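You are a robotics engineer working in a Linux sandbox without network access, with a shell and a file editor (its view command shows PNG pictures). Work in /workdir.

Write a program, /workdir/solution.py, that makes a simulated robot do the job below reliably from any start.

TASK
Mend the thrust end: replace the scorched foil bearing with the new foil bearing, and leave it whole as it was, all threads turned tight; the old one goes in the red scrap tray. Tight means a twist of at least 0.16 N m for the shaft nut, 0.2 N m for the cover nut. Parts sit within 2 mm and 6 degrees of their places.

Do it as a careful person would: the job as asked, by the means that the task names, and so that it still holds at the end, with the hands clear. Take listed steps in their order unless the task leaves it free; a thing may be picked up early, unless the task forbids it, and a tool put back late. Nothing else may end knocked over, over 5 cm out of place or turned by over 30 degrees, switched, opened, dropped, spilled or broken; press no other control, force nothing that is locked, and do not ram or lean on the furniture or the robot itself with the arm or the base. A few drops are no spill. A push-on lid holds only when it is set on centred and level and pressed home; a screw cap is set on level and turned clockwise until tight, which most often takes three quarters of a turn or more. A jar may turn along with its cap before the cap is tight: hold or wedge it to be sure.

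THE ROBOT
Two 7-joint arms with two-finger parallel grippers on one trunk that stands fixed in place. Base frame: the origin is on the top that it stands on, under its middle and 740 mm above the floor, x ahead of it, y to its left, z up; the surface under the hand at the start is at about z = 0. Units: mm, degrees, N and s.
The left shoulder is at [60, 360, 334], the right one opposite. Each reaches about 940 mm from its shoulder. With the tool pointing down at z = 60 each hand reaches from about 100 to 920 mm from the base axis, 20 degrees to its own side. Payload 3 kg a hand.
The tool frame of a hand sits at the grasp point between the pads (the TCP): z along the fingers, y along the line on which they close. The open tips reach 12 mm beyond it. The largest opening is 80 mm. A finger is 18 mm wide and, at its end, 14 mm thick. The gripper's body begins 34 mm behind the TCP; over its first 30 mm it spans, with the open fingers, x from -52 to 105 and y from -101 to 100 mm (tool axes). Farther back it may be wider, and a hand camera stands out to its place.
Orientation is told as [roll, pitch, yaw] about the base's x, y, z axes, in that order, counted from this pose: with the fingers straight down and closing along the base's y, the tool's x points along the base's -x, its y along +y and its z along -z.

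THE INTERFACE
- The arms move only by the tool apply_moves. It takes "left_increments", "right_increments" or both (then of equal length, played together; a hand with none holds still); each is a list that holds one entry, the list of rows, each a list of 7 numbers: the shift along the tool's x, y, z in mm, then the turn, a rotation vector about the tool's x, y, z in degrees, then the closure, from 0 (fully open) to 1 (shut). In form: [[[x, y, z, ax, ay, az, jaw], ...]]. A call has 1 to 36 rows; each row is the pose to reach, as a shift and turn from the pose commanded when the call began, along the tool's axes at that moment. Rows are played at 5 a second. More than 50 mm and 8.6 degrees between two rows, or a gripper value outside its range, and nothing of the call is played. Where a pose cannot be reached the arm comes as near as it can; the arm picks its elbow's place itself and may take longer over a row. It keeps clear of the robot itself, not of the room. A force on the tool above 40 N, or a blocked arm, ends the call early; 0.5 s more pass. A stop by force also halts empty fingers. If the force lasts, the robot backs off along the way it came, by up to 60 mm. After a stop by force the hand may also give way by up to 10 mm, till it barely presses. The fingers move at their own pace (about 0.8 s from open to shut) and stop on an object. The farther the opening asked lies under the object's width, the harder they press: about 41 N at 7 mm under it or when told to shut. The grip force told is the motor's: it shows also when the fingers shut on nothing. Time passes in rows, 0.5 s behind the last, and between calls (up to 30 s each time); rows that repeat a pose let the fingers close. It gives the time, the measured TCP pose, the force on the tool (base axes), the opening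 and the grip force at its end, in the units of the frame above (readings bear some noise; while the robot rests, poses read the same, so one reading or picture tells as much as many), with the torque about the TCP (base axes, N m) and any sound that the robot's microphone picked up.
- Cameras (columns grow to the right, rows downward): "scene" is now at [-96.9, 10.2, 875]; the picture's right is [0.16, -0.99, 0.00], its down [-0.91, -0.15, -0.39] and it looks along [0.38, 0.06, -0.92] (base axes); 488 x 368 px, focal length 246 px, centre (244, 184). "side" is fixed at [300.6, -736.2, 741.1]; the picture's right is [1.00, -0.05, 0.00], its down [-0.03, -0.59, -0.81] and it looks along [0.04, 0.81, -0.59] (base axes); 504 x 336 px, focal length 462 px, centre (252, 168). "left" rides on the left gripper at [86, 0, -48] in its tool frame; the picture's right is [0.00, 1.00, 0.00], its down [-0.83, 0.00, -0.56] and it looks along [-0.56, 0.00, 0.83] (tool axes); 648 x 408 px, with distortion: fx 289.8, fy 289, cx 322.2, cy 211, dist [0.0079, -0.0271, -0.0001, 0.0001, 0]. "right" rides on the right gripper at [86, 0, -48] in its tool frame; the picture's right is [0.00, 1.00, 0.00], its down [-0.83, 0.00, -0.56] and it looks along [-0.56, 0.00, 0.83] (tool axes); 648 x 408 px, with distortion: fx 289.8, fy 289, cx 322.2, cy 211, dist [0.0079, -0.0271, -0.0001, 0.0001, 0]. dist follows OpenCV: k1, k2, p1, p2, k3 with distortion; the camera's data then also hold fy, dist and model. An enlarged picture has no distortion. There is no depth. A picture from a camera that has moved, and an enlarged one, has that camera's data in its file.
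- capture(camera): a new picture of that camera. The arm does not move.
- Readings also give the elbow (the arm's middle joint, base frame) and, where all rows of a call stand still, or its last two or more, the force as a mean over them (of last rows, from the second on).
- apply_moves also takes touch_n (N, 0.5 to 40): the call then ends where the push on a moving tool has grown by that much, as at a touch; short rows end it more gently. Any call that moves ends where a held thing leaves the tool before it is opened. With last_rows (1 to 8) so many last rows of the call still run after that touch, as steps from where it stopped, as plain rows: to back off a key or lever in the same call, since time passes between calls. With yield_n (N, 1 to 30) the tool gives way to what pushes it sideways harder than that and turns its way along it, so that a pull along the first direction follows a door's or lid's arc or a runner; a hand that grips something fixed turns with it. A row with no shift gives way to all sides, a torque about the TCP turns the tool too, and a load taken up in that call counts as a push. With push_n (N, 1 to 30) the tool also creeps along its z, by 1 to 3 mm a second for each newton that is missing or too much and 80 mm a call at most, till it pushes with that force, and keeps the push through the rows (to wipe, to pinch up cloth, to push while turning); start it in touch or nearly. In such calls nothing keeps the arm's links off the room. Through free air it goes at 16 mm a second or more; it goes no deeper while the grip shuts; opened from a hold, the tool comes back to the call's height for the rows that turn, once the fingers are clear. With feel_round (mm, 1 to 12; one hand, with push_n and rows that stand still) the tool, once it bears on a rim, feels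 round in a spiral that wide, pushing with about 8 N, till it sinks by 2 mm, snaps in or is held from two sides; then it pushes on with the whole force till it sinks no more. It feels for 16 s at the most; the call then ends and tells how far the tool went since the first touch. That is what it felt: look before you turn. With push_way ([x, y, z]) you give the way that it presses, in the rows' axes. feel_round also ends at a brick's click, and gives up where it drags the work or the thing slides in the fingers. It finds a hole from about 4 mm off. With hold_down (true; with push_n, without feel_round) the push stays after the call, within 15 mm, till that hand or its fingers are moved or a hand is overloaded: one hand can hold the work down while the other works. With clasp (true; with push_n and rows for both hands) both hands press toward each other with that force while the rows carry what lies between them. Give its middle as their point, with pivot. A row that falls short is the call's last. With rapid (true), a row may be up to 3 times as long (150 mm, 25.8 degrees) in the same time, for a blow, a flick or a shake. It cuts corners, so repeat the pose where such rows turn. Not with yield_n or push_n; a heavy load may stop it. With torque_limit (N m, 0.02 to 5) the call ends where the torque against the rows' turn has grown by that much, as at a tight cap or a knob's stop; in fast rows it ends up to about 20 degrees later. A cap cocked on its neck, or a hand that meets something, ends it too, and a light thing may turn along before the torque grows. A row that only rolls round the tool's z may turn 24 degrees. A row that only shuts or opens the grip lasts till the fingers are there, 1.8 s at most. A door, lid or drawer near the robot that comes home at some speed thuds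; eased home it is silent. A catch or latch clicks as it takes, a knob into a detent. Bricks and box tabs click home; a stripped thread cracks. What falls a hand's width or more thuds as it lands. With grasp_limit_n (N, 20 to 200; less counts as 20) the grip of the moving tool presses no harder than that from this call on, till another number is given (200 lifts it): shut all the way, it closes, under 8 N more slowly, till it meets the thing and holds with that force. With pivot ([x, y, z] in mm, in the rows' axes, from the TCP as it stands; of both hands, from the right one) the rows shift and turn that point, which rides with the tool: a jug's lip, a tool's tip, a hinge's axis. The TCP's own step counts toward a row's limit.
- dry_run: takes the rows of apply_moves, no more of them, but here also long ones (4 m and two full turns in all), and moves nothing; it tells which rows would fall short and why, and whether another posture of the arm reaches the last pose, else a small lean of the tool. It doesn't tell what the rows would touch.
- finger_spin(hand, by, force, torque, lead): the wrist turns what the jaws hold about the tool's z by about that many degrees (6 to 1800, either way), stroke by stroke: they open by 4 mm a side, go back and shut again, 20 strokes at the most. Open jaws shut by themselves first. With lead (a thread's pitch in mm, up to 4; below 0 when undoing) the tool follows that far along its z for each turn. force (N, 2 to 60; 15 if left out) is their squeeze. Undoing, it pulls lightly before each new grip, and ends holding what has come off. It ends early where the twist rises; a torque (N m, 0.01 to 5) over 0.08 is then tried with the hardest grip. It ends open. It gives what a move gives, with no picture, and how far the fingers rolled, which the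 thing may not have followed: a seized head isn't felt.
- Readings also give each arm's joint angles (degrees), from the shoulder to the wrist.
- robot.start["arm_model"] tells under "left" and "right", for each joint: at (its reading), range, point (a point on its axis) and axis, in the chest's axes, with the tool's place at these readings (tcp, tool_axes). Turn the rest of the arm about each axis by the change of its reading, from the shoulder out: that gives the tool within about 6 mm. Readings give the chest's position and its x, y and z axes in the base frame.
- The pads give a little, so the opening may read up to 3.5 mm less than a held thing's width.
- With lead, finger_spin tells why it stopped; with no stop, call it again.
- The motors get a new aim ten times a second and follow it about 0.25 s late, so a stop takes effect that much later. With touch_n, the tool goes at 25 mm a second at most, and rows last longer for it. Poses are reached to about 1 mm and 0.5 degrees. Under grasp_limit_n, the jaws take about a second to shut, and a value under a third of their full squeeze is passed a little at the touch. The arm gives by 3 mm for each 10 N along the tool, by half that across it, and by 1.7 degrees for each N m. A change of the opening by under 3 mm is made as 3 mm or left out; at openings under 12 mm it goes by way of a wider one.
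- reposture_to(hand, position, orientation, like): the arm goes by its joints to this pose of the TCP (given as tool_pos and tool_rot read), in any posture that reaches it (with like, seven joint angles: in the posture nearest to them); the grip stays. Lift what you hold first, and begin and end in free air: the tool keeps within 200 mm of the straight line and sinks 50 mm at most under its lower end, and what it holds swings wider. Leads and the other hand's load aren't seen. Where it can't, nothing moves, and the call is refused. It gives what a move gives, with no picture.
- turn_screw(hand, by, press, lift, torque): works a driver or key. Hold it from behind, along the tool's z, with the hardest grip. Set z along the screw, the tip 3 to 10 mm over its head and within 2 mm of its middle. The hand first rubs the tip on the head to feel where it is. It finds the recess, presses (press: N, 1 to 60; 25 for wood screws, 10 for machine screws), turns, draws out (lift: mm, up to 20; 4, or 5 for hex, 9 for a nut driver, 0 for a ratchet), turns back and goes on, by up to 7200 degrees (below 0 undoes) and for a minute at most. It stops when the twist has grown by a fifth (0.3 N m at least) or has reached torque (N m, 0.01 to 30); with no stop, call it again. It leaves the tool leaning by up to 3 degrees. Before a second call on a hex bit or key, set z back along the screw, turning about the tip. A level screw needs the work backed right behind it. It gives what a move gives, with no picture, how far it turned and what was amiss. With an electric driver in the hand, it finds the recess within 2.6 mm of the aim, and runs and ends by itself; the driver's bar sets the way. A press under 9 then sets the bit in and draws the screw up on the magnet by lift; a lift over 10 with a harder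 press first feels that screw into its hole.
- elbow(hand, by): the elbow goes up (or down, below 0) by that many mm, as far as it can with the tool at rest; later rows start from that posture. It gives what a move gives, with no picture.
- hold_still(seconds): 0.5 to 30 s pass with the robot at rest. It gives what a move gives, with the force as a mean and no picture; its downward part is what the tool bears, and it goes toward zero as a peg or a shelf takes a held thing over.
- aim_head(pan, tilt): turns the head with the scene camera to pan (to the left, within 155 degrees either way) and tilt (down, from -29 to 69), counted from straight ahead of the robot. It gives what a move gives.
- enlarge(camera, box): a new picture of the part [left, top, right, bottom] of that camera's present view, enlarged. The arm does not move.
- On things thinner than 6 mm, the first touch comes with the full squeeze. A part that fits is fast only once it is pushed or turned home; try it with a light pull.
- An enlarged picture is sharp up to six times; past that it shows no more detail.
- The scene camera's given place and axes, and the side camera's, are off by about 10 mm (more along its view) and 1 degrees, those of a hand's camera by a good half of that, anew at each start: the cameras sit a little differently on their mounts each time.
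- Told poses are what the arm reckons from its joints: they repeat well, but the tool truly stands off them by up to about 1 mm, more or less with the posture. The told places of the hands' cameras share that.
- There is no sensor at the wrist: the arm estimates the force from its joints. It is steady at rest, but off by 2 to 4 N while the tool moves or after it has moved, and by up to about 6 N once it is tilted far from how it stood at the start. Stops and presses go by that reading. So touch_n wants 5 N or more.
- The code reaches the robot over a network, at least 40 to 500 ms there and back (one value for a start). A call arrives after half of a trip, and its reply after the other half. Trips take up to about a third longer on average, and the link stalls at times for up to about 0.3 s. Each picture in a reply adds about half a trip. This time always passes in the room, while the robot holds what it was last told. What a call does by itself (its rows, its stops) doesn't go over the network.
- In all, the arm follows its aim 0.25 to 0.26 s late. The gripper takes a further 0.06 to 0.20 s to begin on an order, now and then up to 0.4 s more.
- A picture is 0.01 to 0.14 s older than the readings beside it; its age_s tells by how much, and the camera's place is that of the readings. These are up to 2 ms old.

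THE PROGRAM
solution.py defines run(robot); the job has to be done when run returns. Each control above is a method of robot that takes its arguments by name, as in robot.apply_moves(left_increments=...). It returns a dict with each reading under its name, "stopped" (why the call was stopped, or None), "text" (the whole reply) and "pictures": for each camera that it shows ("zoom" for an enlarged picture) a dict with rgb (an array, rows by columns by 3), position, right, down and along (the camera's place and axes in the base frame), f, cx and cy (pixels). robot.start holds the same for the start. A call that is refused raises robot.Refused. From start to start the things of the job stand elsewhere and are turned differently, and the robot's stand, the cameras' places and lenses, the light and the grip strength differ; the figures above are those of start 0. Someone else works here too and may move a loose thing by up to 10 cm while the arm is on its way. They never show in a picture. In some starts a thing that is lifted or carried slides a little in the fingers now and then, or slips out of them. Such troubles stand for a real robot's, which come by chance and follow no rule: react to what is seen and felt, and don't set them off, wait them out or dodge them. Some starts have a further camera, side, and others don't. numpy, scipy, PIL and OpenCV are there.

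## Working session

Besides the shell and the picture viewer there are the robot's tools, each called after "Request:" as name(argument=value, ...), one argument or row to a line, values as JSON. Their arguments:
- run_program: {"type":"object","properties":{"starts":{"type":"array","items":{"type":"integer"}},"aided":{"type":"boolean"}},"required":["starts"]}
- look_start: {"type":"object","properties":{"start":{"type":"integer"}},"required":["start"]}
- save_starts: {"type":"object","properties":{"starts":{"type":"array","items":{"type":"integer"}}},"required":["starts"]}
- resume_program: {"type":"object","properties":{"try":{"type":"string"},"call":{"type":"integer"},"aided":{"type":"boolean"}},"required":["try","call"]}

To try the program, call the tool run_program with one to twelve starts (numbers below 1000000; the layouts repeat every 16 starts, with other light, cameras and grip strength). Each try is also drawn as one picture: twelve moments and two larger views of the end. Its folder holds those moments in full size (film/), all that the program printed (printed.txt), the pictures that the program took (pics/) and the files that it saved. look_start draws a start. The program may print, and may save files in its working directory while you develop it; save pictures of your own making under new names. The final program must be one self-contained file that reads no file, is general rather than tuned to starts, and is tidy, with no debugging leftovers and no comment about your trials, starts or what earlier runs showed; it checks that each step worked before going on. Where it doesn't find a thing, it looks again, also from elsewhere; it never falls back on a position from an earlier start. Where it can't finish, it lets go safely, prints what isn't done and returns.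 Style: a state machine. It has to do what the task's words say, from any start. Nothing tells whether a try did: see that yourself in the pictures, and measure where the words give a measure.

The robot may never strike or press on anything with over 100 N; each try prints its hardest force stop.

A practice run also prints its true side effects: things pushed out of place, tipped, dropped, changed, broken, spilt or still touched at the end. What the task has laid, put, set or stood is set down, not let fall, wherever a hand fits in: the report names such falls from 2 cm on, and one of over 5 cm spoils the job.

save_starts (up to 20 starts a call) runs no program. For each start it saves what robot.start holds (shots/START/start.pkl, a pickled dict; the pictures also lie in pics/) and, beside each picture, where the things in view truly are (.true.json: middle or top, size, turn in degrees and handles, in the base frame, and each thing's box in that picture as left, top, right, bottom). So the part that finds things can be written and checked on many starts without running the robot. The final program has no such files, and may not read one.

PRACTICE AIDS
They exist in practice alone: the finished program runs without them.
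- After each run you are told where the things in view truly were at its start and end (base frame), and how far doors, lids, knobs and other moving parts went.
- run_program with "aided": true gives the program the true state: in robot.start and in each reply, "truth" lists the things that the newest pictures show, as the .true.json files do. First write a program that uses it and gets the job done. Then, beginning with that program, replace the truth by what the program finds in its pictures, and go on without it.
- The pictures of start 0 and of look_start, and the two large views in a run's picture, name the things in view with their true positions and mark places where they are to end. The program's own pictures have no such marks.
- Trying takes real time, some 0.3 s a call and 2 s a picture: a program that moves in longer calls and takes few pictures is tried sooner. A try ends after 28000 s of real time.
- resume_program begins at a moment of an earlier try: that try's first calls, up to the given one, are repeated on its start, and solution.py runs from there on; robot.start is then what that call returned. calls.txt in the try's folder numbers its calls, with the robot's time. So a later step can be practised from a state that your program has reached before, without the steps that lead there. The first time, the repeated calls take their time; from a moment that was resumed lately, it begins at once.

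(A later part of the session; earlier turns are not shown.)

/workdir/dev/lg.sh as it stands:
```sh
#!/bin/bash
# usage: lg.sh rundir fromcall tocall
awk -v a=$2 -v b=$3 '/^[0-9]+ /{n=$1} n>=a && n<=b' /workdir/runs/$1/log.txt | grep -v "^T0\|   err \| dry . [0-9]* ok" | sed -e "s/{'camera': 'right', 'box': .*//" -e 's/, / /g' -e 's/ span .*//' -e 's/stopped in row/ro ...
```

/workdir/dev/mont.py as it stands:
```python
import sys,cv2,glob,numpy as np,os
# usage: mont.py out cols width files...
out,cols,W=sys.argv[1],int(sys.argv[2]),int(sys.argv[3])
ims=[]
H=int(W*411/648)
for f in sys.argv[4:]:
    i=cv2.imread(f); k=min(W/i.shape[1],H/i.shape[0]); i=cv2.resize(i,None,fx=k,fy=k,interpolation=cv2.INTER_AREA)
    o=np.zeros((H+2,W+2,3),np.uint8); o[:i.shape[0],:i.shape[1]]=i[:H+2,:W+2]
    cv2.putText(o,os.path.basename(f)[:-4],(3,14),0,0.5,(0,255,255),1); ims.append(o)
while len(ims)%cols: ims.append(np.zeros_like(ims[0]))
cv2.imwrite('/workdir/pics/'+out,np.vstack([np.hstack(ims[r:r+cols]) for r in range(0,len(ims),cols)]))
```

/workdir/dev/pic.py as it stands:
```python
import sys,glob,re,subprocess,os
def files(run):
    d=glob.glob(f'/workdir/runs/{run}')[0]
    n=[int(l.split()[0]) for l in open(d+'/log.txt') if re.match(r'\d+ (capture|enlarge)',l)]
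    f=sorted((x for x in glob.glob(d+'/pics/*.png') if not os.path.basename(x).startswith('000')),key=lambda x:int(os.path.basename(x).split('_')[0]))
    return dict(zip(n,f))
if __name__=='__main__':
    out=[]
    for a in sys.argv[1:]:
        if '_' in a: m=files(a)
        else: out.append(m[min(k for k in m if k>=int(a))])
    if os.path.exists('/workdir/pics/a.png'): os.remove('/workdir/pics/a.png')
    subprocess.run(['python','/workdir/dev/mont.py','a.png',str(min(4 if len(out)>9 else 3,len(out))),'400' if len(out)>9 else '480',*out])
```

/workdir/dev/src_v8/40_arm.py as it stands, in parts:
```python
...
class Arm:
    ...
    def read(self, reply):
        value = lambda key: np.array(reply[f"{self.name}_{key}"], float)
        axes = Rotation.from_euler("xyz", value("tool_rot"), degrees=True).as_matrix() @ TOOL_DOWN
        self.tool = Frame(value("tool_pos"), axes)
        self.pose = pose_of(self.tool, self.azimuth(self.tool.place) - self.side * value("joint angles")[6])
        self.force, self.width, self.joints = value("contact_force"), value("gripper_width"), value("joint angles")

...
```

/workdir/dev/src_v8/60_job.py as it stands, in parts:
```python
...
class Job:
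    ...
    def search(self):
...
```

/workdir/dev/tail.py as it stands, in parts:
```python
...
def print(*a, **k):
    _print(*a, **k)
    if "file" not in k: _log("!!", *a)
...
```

```bash
cd /workdir; dev/lg.sh 032_start90 347 352 210; for r in "410 421" "481 490" "547 556"; do echo; dev/lg.sh 032_start90 $r 215 | grep -v "enlarge\|capture" | sed -e 's/ q \[.*//' ; done; echo; dev/lg.sh 032_start103 243 330 200 | grep "dry\|GRASP" | sed -e 's/.*(row [0-9]*: //' -e 's/short by.*degrees//' | sort | uniq -c | sort -rn | head -5
```

```text
347 t=779.4 r n=15 {'touch_n': 8} p [401.1 -259.4 73.5] [-0.2 0.1 90.5] F [-0.8 1.5 1.8] Tz 0.09 w 41.8 g 0.1 q [-36 9 46 162 -29 13 -53]
348 t=780.9 r n=2 p [401.0 -259.4 73.4] [-0.2 0.1 90.2] F [-1.8 0.0 3.1] Tz 0.14 w 26.0 g 49.1 q [-36 9 46 162 -29 13 -53]
349 t=782.5 r n=4 p [400.8 -259.2 88.7] [-0.2 0.1 90.2] F [-1.0 1.0 -2.5] Tz -0.05 w 26.0 g 48.6 q [-44 4 58 164 -12 14 -65]
== SEAT cover t 782.5 real 707
351 t=785.2 r n=19 p [396.8 -162.3 160.0] [-0.2 0.1 90.1] F [-1.4 1.2 0.6] Tz 0.01 w 0.0 g 38.0 ['row 7 the held thing left the tool
!! seat (cover): the held thing left the tool
== RECOVER cover t 785.2 real 710
352 t=786.6 r n=0 {'seconds': 0.5} p [396.7 -162.3 159.8] [-0.2 0.1 90.2] F [-1.3 1.5 0.5] Tz -0.01 w 0.0 g 37.7 q [-30 -16 66 157 28 33 -80]

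410 t=920.5 r n=2 p [627.1 -214.7 253.8] [0.1 0.1 -166.5] F [0.7 -1.0 0.9] Tz -0.01 w 41.8 g 0.1
411 t=928.3 r n=34 p [590.6 -203.1 329.8] [0.0 -30.0 -8.5] F [1.6 -1.0 1.9] Tz 0.19 w 41.8 g 0.1
412 t=930.0 r n=4 p [590.6 -202.7 269.9] [0.0 -30.0 -8.5] F [0.3 -2.2 3.8] Tz 0.36 w 41.8 g 0.0
413 t=931.2 r n=2 p [590.6 -202.7 270.2] [0.0 -30.0 -8.5] F [0.2 -2.0 3.9] Tz 0.35 w 41.8 g 0.1
414 t=939.3 r n=36 {'touch_n': 8} p [590.7 -202.6 180.3] [0.0 -30.0 -8.4] F [0.9 0.1 4.6] Tz 0.26 w 41.8 g 0.0
415 t=947.4 r n=36 {'touch_n': 8} p [590.6 -203.1 90.6] [0.0 -30.0 -8.5] F [0.5 0.3 3.0] Tz 0.27 w 41.8 g 0.1
416 t=952.4 r n=21 {'touch_n': 8} p [590.8 -203.2 38.2] [0.0 -30.0 -8.5] F [0.7 1.7 4.0] Tz 0.14 w 41.8 g 0.0
417 t=954.1 r n=2 p [590.7 -203.2 38.0] [0.0 -30.0 -8.5] F [0.2 1.0 3.9] Tz 0.2 w 25.3 g 48.1
418 t=955.8 r n=4 p [590.6 -202.4 53.1] [0.0 -29.9 -8.5] F [0.9 -0.8 0.3] Tz 0.03 w 25.3 g 49.2
== STOW cover t 955.8 real 843
420 t=960.8 r n=23 p [530.0 -300.5 165.0] [-2.3 30.8 -2.7] F [-1.3 1.0 -3.5] Tz -0.06 w 0.0 g 38.1 ['heard: thud' 'row 18 the held thing left the tool
!! stow (cover): the held thing left the tool
== RECOVER cover t 960.8 real 849
421 t=962.1 r n=0 {'seconds': 0.5} p [530.0 -300.6 165.0] [-2.3 30.8 -2.8] F [-1.3 0.9 -3.6] Tz -0.07 w 0.0 g 37.6

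 fit COVER [ 331.45 -318.48 34.63] yaw 149.5 tilt 89.7 score 0.53 moved [-0.36 0.04 0. ] g1 0.2s
482 t=1105.5 r n=4 p [371.4 -251.3 94.9] [0.1 40.1 59.4] F [-1.5 0.2 2.3] Tz -0.05 w 42.0 g 0.1
 fit COVER [ 331.33 -318.23 34.63] yaw 149.6 tilt 89.7 score 0.51 moved [-0.12 0.25 0. ] g1 0.1s
484 t=1107.5 r n=2 p [370.9 -250.7 95.1] [0.1 40.0 59.9] F [-2.0 0.6 2.3] Tz 0.06 w 42.0 g 0.0
485 t=1112.9 r n=23 {'touch_n': 8} p [371.1 -250.2 39.0] [0.1 40.0 59.9] F [-0.8 -2.3 0.0] Tz -0.29 w 42.0 g 0.0
486 t=1114.4 r n=2 p [371.1 -250.3 39.1] [0.0 40.0 59.9] F [-0.5 -2.5 0.3] Tz -0.28 w 25.1 g 49.2
487 t=1116.0 r n=4 p [371.1 -250.9 54.3] [0.1 39.9 59.9] F [-2.3 0.5 -3.3] Tz -0.04 w 25.1 g 48.8
== STOW cover t 1116.0 real 975
489 t=1119.7 r n=22 p [435.9 -278.0 93.6] [22.5 5.4 99.4] F [-0.2 -0.3 -0.5] Tz 0.0 w 0.0 g 35.6 ['row 11 the held thing left the tool
!! stow (cover): the held thing left the tool
== RECOVER cover t 1119.7 real 979
490 t=1121.1 r n=0 {'seconds': 0.5} p [435.8 -278.1 93.4] [22.5 5.5 99.3] F [-0.2 0.0 -0.6] Tz 0.0 w 0.0 g 35.7

 fit COVER [ 378.23 -330.29 34.82] yaw 173.8 tilt 89.1 score 0.52 moved [-0.06 0.11 0. ] g1 0.1s
548 t=1256.7 r n=4 p [385.7 -251.8 99.1] [0.0 40.0 84.3] F [-1.6 0.1 0.9] Tz 0.0 w 42.0 g 0.1
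 fit COVER [ 378.22 -330.3 34.82] yaw 173.8 tilt 89.1 score 0.50 moved [-0.02 -0. 0. ] g1 0.1s
550 t=1258.6 r n=2 p [385.7 -252.0 99.2] [0.1 39.9 84.3] F [-1.6 0.2 1.0] Tz 0.0 w 42.0 g 0.0
551 t=1264.3 r n=24 {'touch_n': 8} p [385.9 -252.4 40.1] [0.1 40.0 84.3] F [-1.6 0.5 1.3] Tz 0.07 w 42.0 g 0.1
552 t=1265.9 r n=2 p [386.1 -252.4 40.2] [0.0 40.0 84.3] F [-1.4 0.5 1.4] Tz 0.06 w 25.3 g 49.3
553 t=1267.6 r n=4 p [385.3 -252.1 55.3] [0.1 39.8 84.3] F [-1.2 -0.3 -2.0] Tz 0.0 w 25.3 g 49.1
== STOW cover t 1267.6 real 1112
555 t=1272.3 r n=20 p [501.0 -322.2 130.0] [1.3 -28.7 138.4] F [-1.0 0.7 -2.4] Tz -0.13 w 0.0 g 36.7 ['row 17 the held thing left the tool
!! stow (cover): the held thing left the tool
== RECOVER cover t 1272.3 real 1117
556 t=1273.7 r n=0 {'seconds': 0.5} p [501.1 -322.3 130.0] [1.3 -28.7 138.4] F [-0.1 0.6 -1.6] Tz -0.02 w 0.0 g 36.6

     58 the arm would meet the other arm; ; another posture of the arm reaches the last pose)
      4 the arm would meet the other arm; ; another posture of the arm reaches the last pose
      3 the arm would meet the other arm; ; another posture of the arm reaches the last p
      1 the arm would meet the other arm; ; no clear posture reaches the last pose from here; it does wit
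      1 the arm would meet the other arm; ; no clear posture reaches the last pose from here; it does
```

```bash
cd /workdir; cat > dev/rights.py <<'EOF'
import sys,glob,re
who=sys.argv[1]
for d in sorted(glob.glob('/workdir/runs/0[23][0-9]_start*/log.txt')):
    if int(d.split('/')[-2][:3])<24: continue
    L=open(d).read().split('\n'); out=[]; cur=''; part=''
    for l in L:
        if l.startswith('=='): part=re.sub(r' t [\d.]+ real.*','',l[3:]); 
        if l.startswith('LIES') and part=='SEARCH '+who: out.append('t'+re.search(r'\)t(\d+)',l)[1])
        if 'GRASP' in l and part=='FETCH '+who and 'None' not in l:
            m=re.search(r'\[(.*?)\] \((.*?),',l)
            if not m: continue
            v=[float(x) for x in m[1].split()]; lean=(v[4]**2+v[5]**2)**.5
            if lean>3: out.append(f'g{m[2]}/{lean:.0f}')
        if l.startswith('!!') and f'({who})' in l and out: out.append('!'+l.split(': ')[-1][-14:].replace(' ','_'))
    if any(o[0]=='g' for o in out): print(d.split('/')[-2],*out[:26])
EOF
python3 dev/rights.py cover; python3 dev/pic.py 032_start90 481 483 547 549 2>&1 | tail -1; ls runs/032_start90/film
```

```text
027_start49 t0 t134 g18/20 t90 g80/20 t0
027_start51 t90 g18/30 t90 g18/20 t90 g18/20 t90 g18/20 t90 g18/20 t90 g18/20 t90 g18/20 t90 g18/20 t90 g18/20 t90 g18/20 t90 g18/20 t90 g18/20 t90 g18/20
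027_start53 t134 g18/10 t90 g80/30 !out_of_reach t90 g80/40 t0 t90 g80/30 t0
027_start55 t98 g32/10 t90 g80/20 t0 !ere_to_be_seen t89 g18/20 !e_place_for_it !e_place_for_it !e_place_for_it !e_place_for_it !e_place_for_it !e_place_for_it !e_place_for_it !e_place_for_it
027_start56 t0 t135 g18/20 t90 g80/30 !out_of_reach t90 g80/40 t0
027_start59 t0 t90 g80/50 t0
029_start82 t134 g32/40 t90 g80/20 t0
029_start87 t89 g80/40 t0 t89 g80/20 g80/20 !e_place_for_it !e_place_for_it !e_place_for_it !e_place_for_it !e_place_for_it !e_place_for_it !e_place_for_it !e_place_for_it
032_start90 t90 g80/30 !_left_the_tool t90 g80/40 !_left_the_tool t89 g80/40 !_left_the_tool t0
00_0s.png
01_51s.png
02_104s.png
03_168s.png
04_270s.png
05_423s.png
06_583s.png
07_761s.png
08_939s.png
09_1165s.png
10_1445s.png
11_1727s.png
```

```bash
cd /workdir; for d in runs/032_start*; do echo -n "${d##*start}: "; grep "span \[0, 0.5, 9" $d/log.txt | sed -e 's/.*fit \([A-Z_]*\) .*moved \[\(.*\)\] g.*/\1 \2/' | awk '{printf "%s %.1f; ", substr($1,1,7), $4}'; echo; done; grep -n "left the tool" runs/032_start90/log.txt | head -1 | cut -c100-600; sed -n '/^35[01] /p' runs/032_start90/calls.txt | cut -c1-300
```

```text
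100: NEW_BEA 0.4; NEW_BEA -0.1; RUNNER 0.1; SHAFT_N -0.1; COVER 0.4; COVER_N -0.1; COVER_N 2.5; 
101: NEW_BEA -0.2; RUNNER -0.1; SHAFT_N -0.1; COVER 0.6; COVER_N 0.7; COVER_N 1.1; 
102: NEW_BEA 0.2; RUNNER 0.9; SHAFT_N 0.3; COVER 0.2; COVER_N 0.8; COVER_N -0.1; 
103: NEW_BEA 0.3; NEW_BEA -0.3; RUNNER 0.7; SHAFT_N 0.6; COVER 0.2; COVER_N 0.5; COVER_N 0.2; 
104: NEW_BEA 0.5; NEW_BEA -0.2; RUNNER 0.4; SHAFT_N 0.6; COVER 0.6; COVER_N -0.1; COVER_N -0.1; 
105: NEW_BEA 0.5; NEW_BEA -0.4; RUNNER -0.1; SHAFT_N 0.2; COVER 0.4; COVER_N 0.3; COVER_N 0.3; COVER_N -0.1; 
106: NEW_BEA -0.1; NEW_BEA 0.1; RUNNER -0.4; SHAFT_N -0.2; COVER 0.0; COVER_N 0.3; COVER_N -0.4; 
90: NEW_BEA -0.2; NEW_BEA -0.1; RUNNER 2.8; RUNNER 3.1; SHAFT_N 0.5; COVER -0.1; COVER_N 0.4; COVER_N -0.4; COVER_N 2.0; COVER_N 0.1; 
96: NEW_BEA -0.0; RUNNER 0.1; SHAFT_N -0.3; COVER -0.1; COVER_N 0.6; COVER_N 0.1; 
97: NEW_BEA -0.3; NEW_BEA 6.0; RUNNER -0.7; SHAFT_N 0.1; COVER 0.3; COVER_N -0.4; COVER_N 0.4; 
98: NEW_BEA 0.4; NEW_BEA -0.2; RUNNER 0.4; SHAFT_N 0.0; COVER -0.0; COVER_N -0.1; COVER_N 0.3; 
99: NEW_BEA 0.3; NEW_BEA 0.1; RUNNER -0.1; SHAFT_N -0.2; COVER -0.2; COVER_N -0.1; COVER_N 0.4; 
 g 38.0 ['stopped in row 7 (right hand): the held thing left the tool; the commanded pose is now the measured one'] q [-30, -17, 66, 157, 28, 33, -80]
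350 783.0 s dry_run
351 785.2 s apply_moves
```

View /workdir/runs/032_start90/film.png

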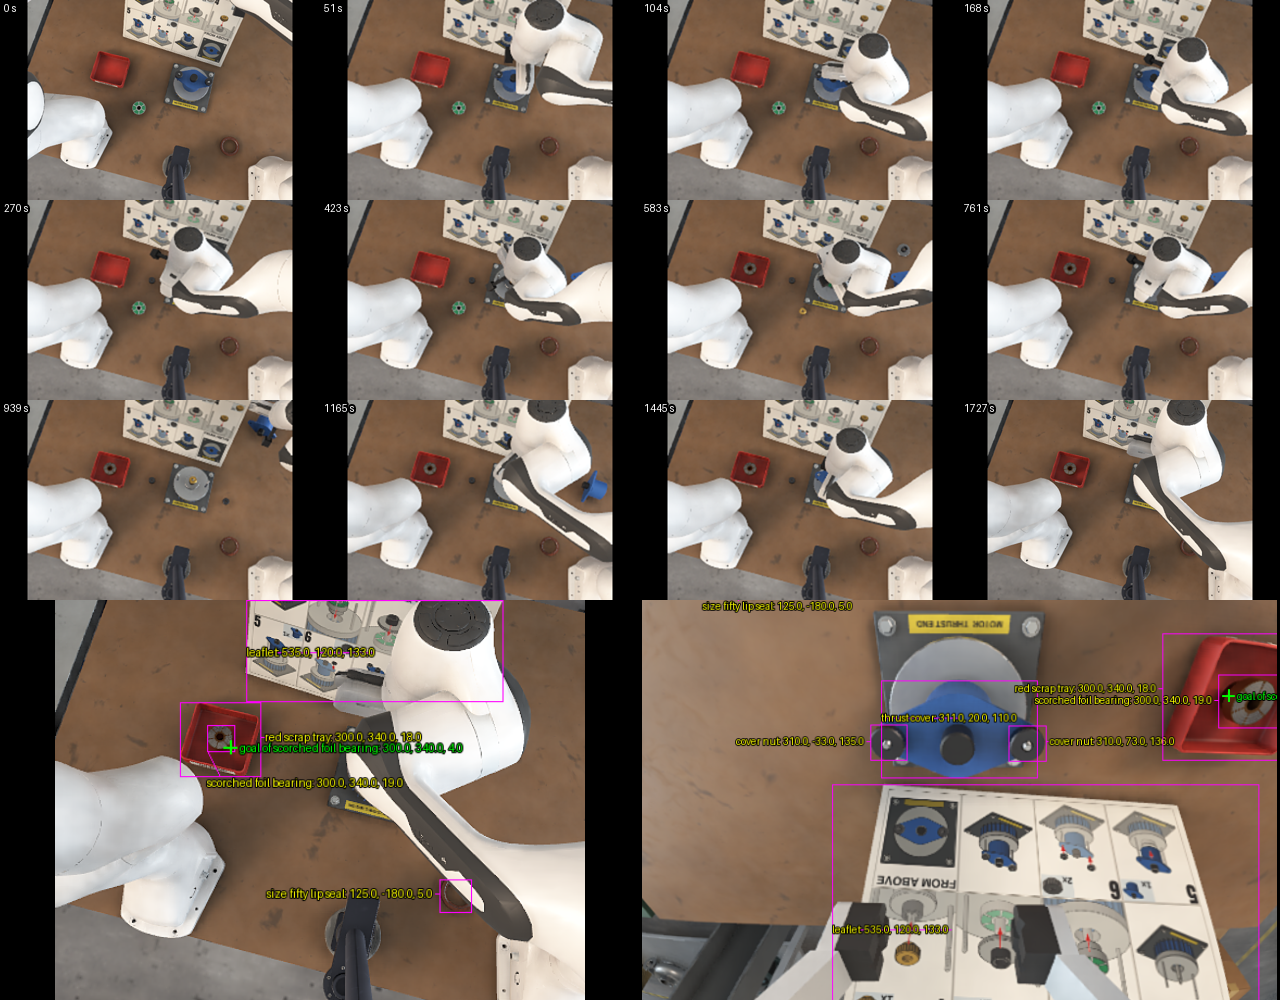

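```bash
cd /workdir; wc -l dev/src/*.py; cat dev/build.sh; cat dev/lint.py
```

```text
   83 dev/src/00_head.py
   95 dev/src/10_view.py
  243 dev/src/20_shapes.py
  108 dev/src/30_bench.py
  234 dev/src/40_arm.py
  270 dev/src/50_room.py
  720 dev/src/60_job.py
 1753 total
#!/bin/bash
cd /workdir
python - "$@" <<'PY'
import glob,sys
s="\n\n\n".join(open(f).read().strip("\n") for f in sorted(glob.glob("dev/src/*.py")))+"\n"
for extra in sys.argv[1:]:
    s+=open("dev/tail.py" if extra=="dev" else extra).read()
open("solution.py","w").write(s); compile(s,"solution.py","exec"); print(len(s.split("\n")),"lines")
PY
import ast,sys,builtins,re
s=open('/workdir/solution.py').read(); t=ast.parse(s)
defined=set(dir(builtins)); attrs=set(); used=set(); usedattr=set()
for n in ast.walk(t):
    if isinstance(n,(ast.FunctionDef,ast.ClassDef)): defined.add(n.name); attrs.add(n.name)
    elif isinstance(n,ast.Name): (used if isinstance(n.ctx,ast.Load) else defined).add(n.id)
    elif isinstance(n,ast.arg): defined.add(n.arg)
    elif isinstance(n,ast.alias): defined.add((n.asname or n.name).split('.')[0])
    elif isinstance(n,ast.ExceptHandler) and n.name: defined.add(n.name)
    elif isinstance(n,ast.Attribute):
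        if isinstance(n.ctx,ast.Store): attrs.add(n.attr)
        elif not (isinstance(n.value,ast.Name) and n.value.id in('np','cv2','Rotation','State')): usedattr.add(n.attr)
print('undefined',used-defined); print('unused',defined-used-set(dir(builtins))-usedattr); print('attrs unknown',sorted(usedattr-attrs)); print('attrs unused',attrs-usedattr-used)
print('long',[i+1 for i,l in enumerate(s.split('\n')) if len(l)>125])
```

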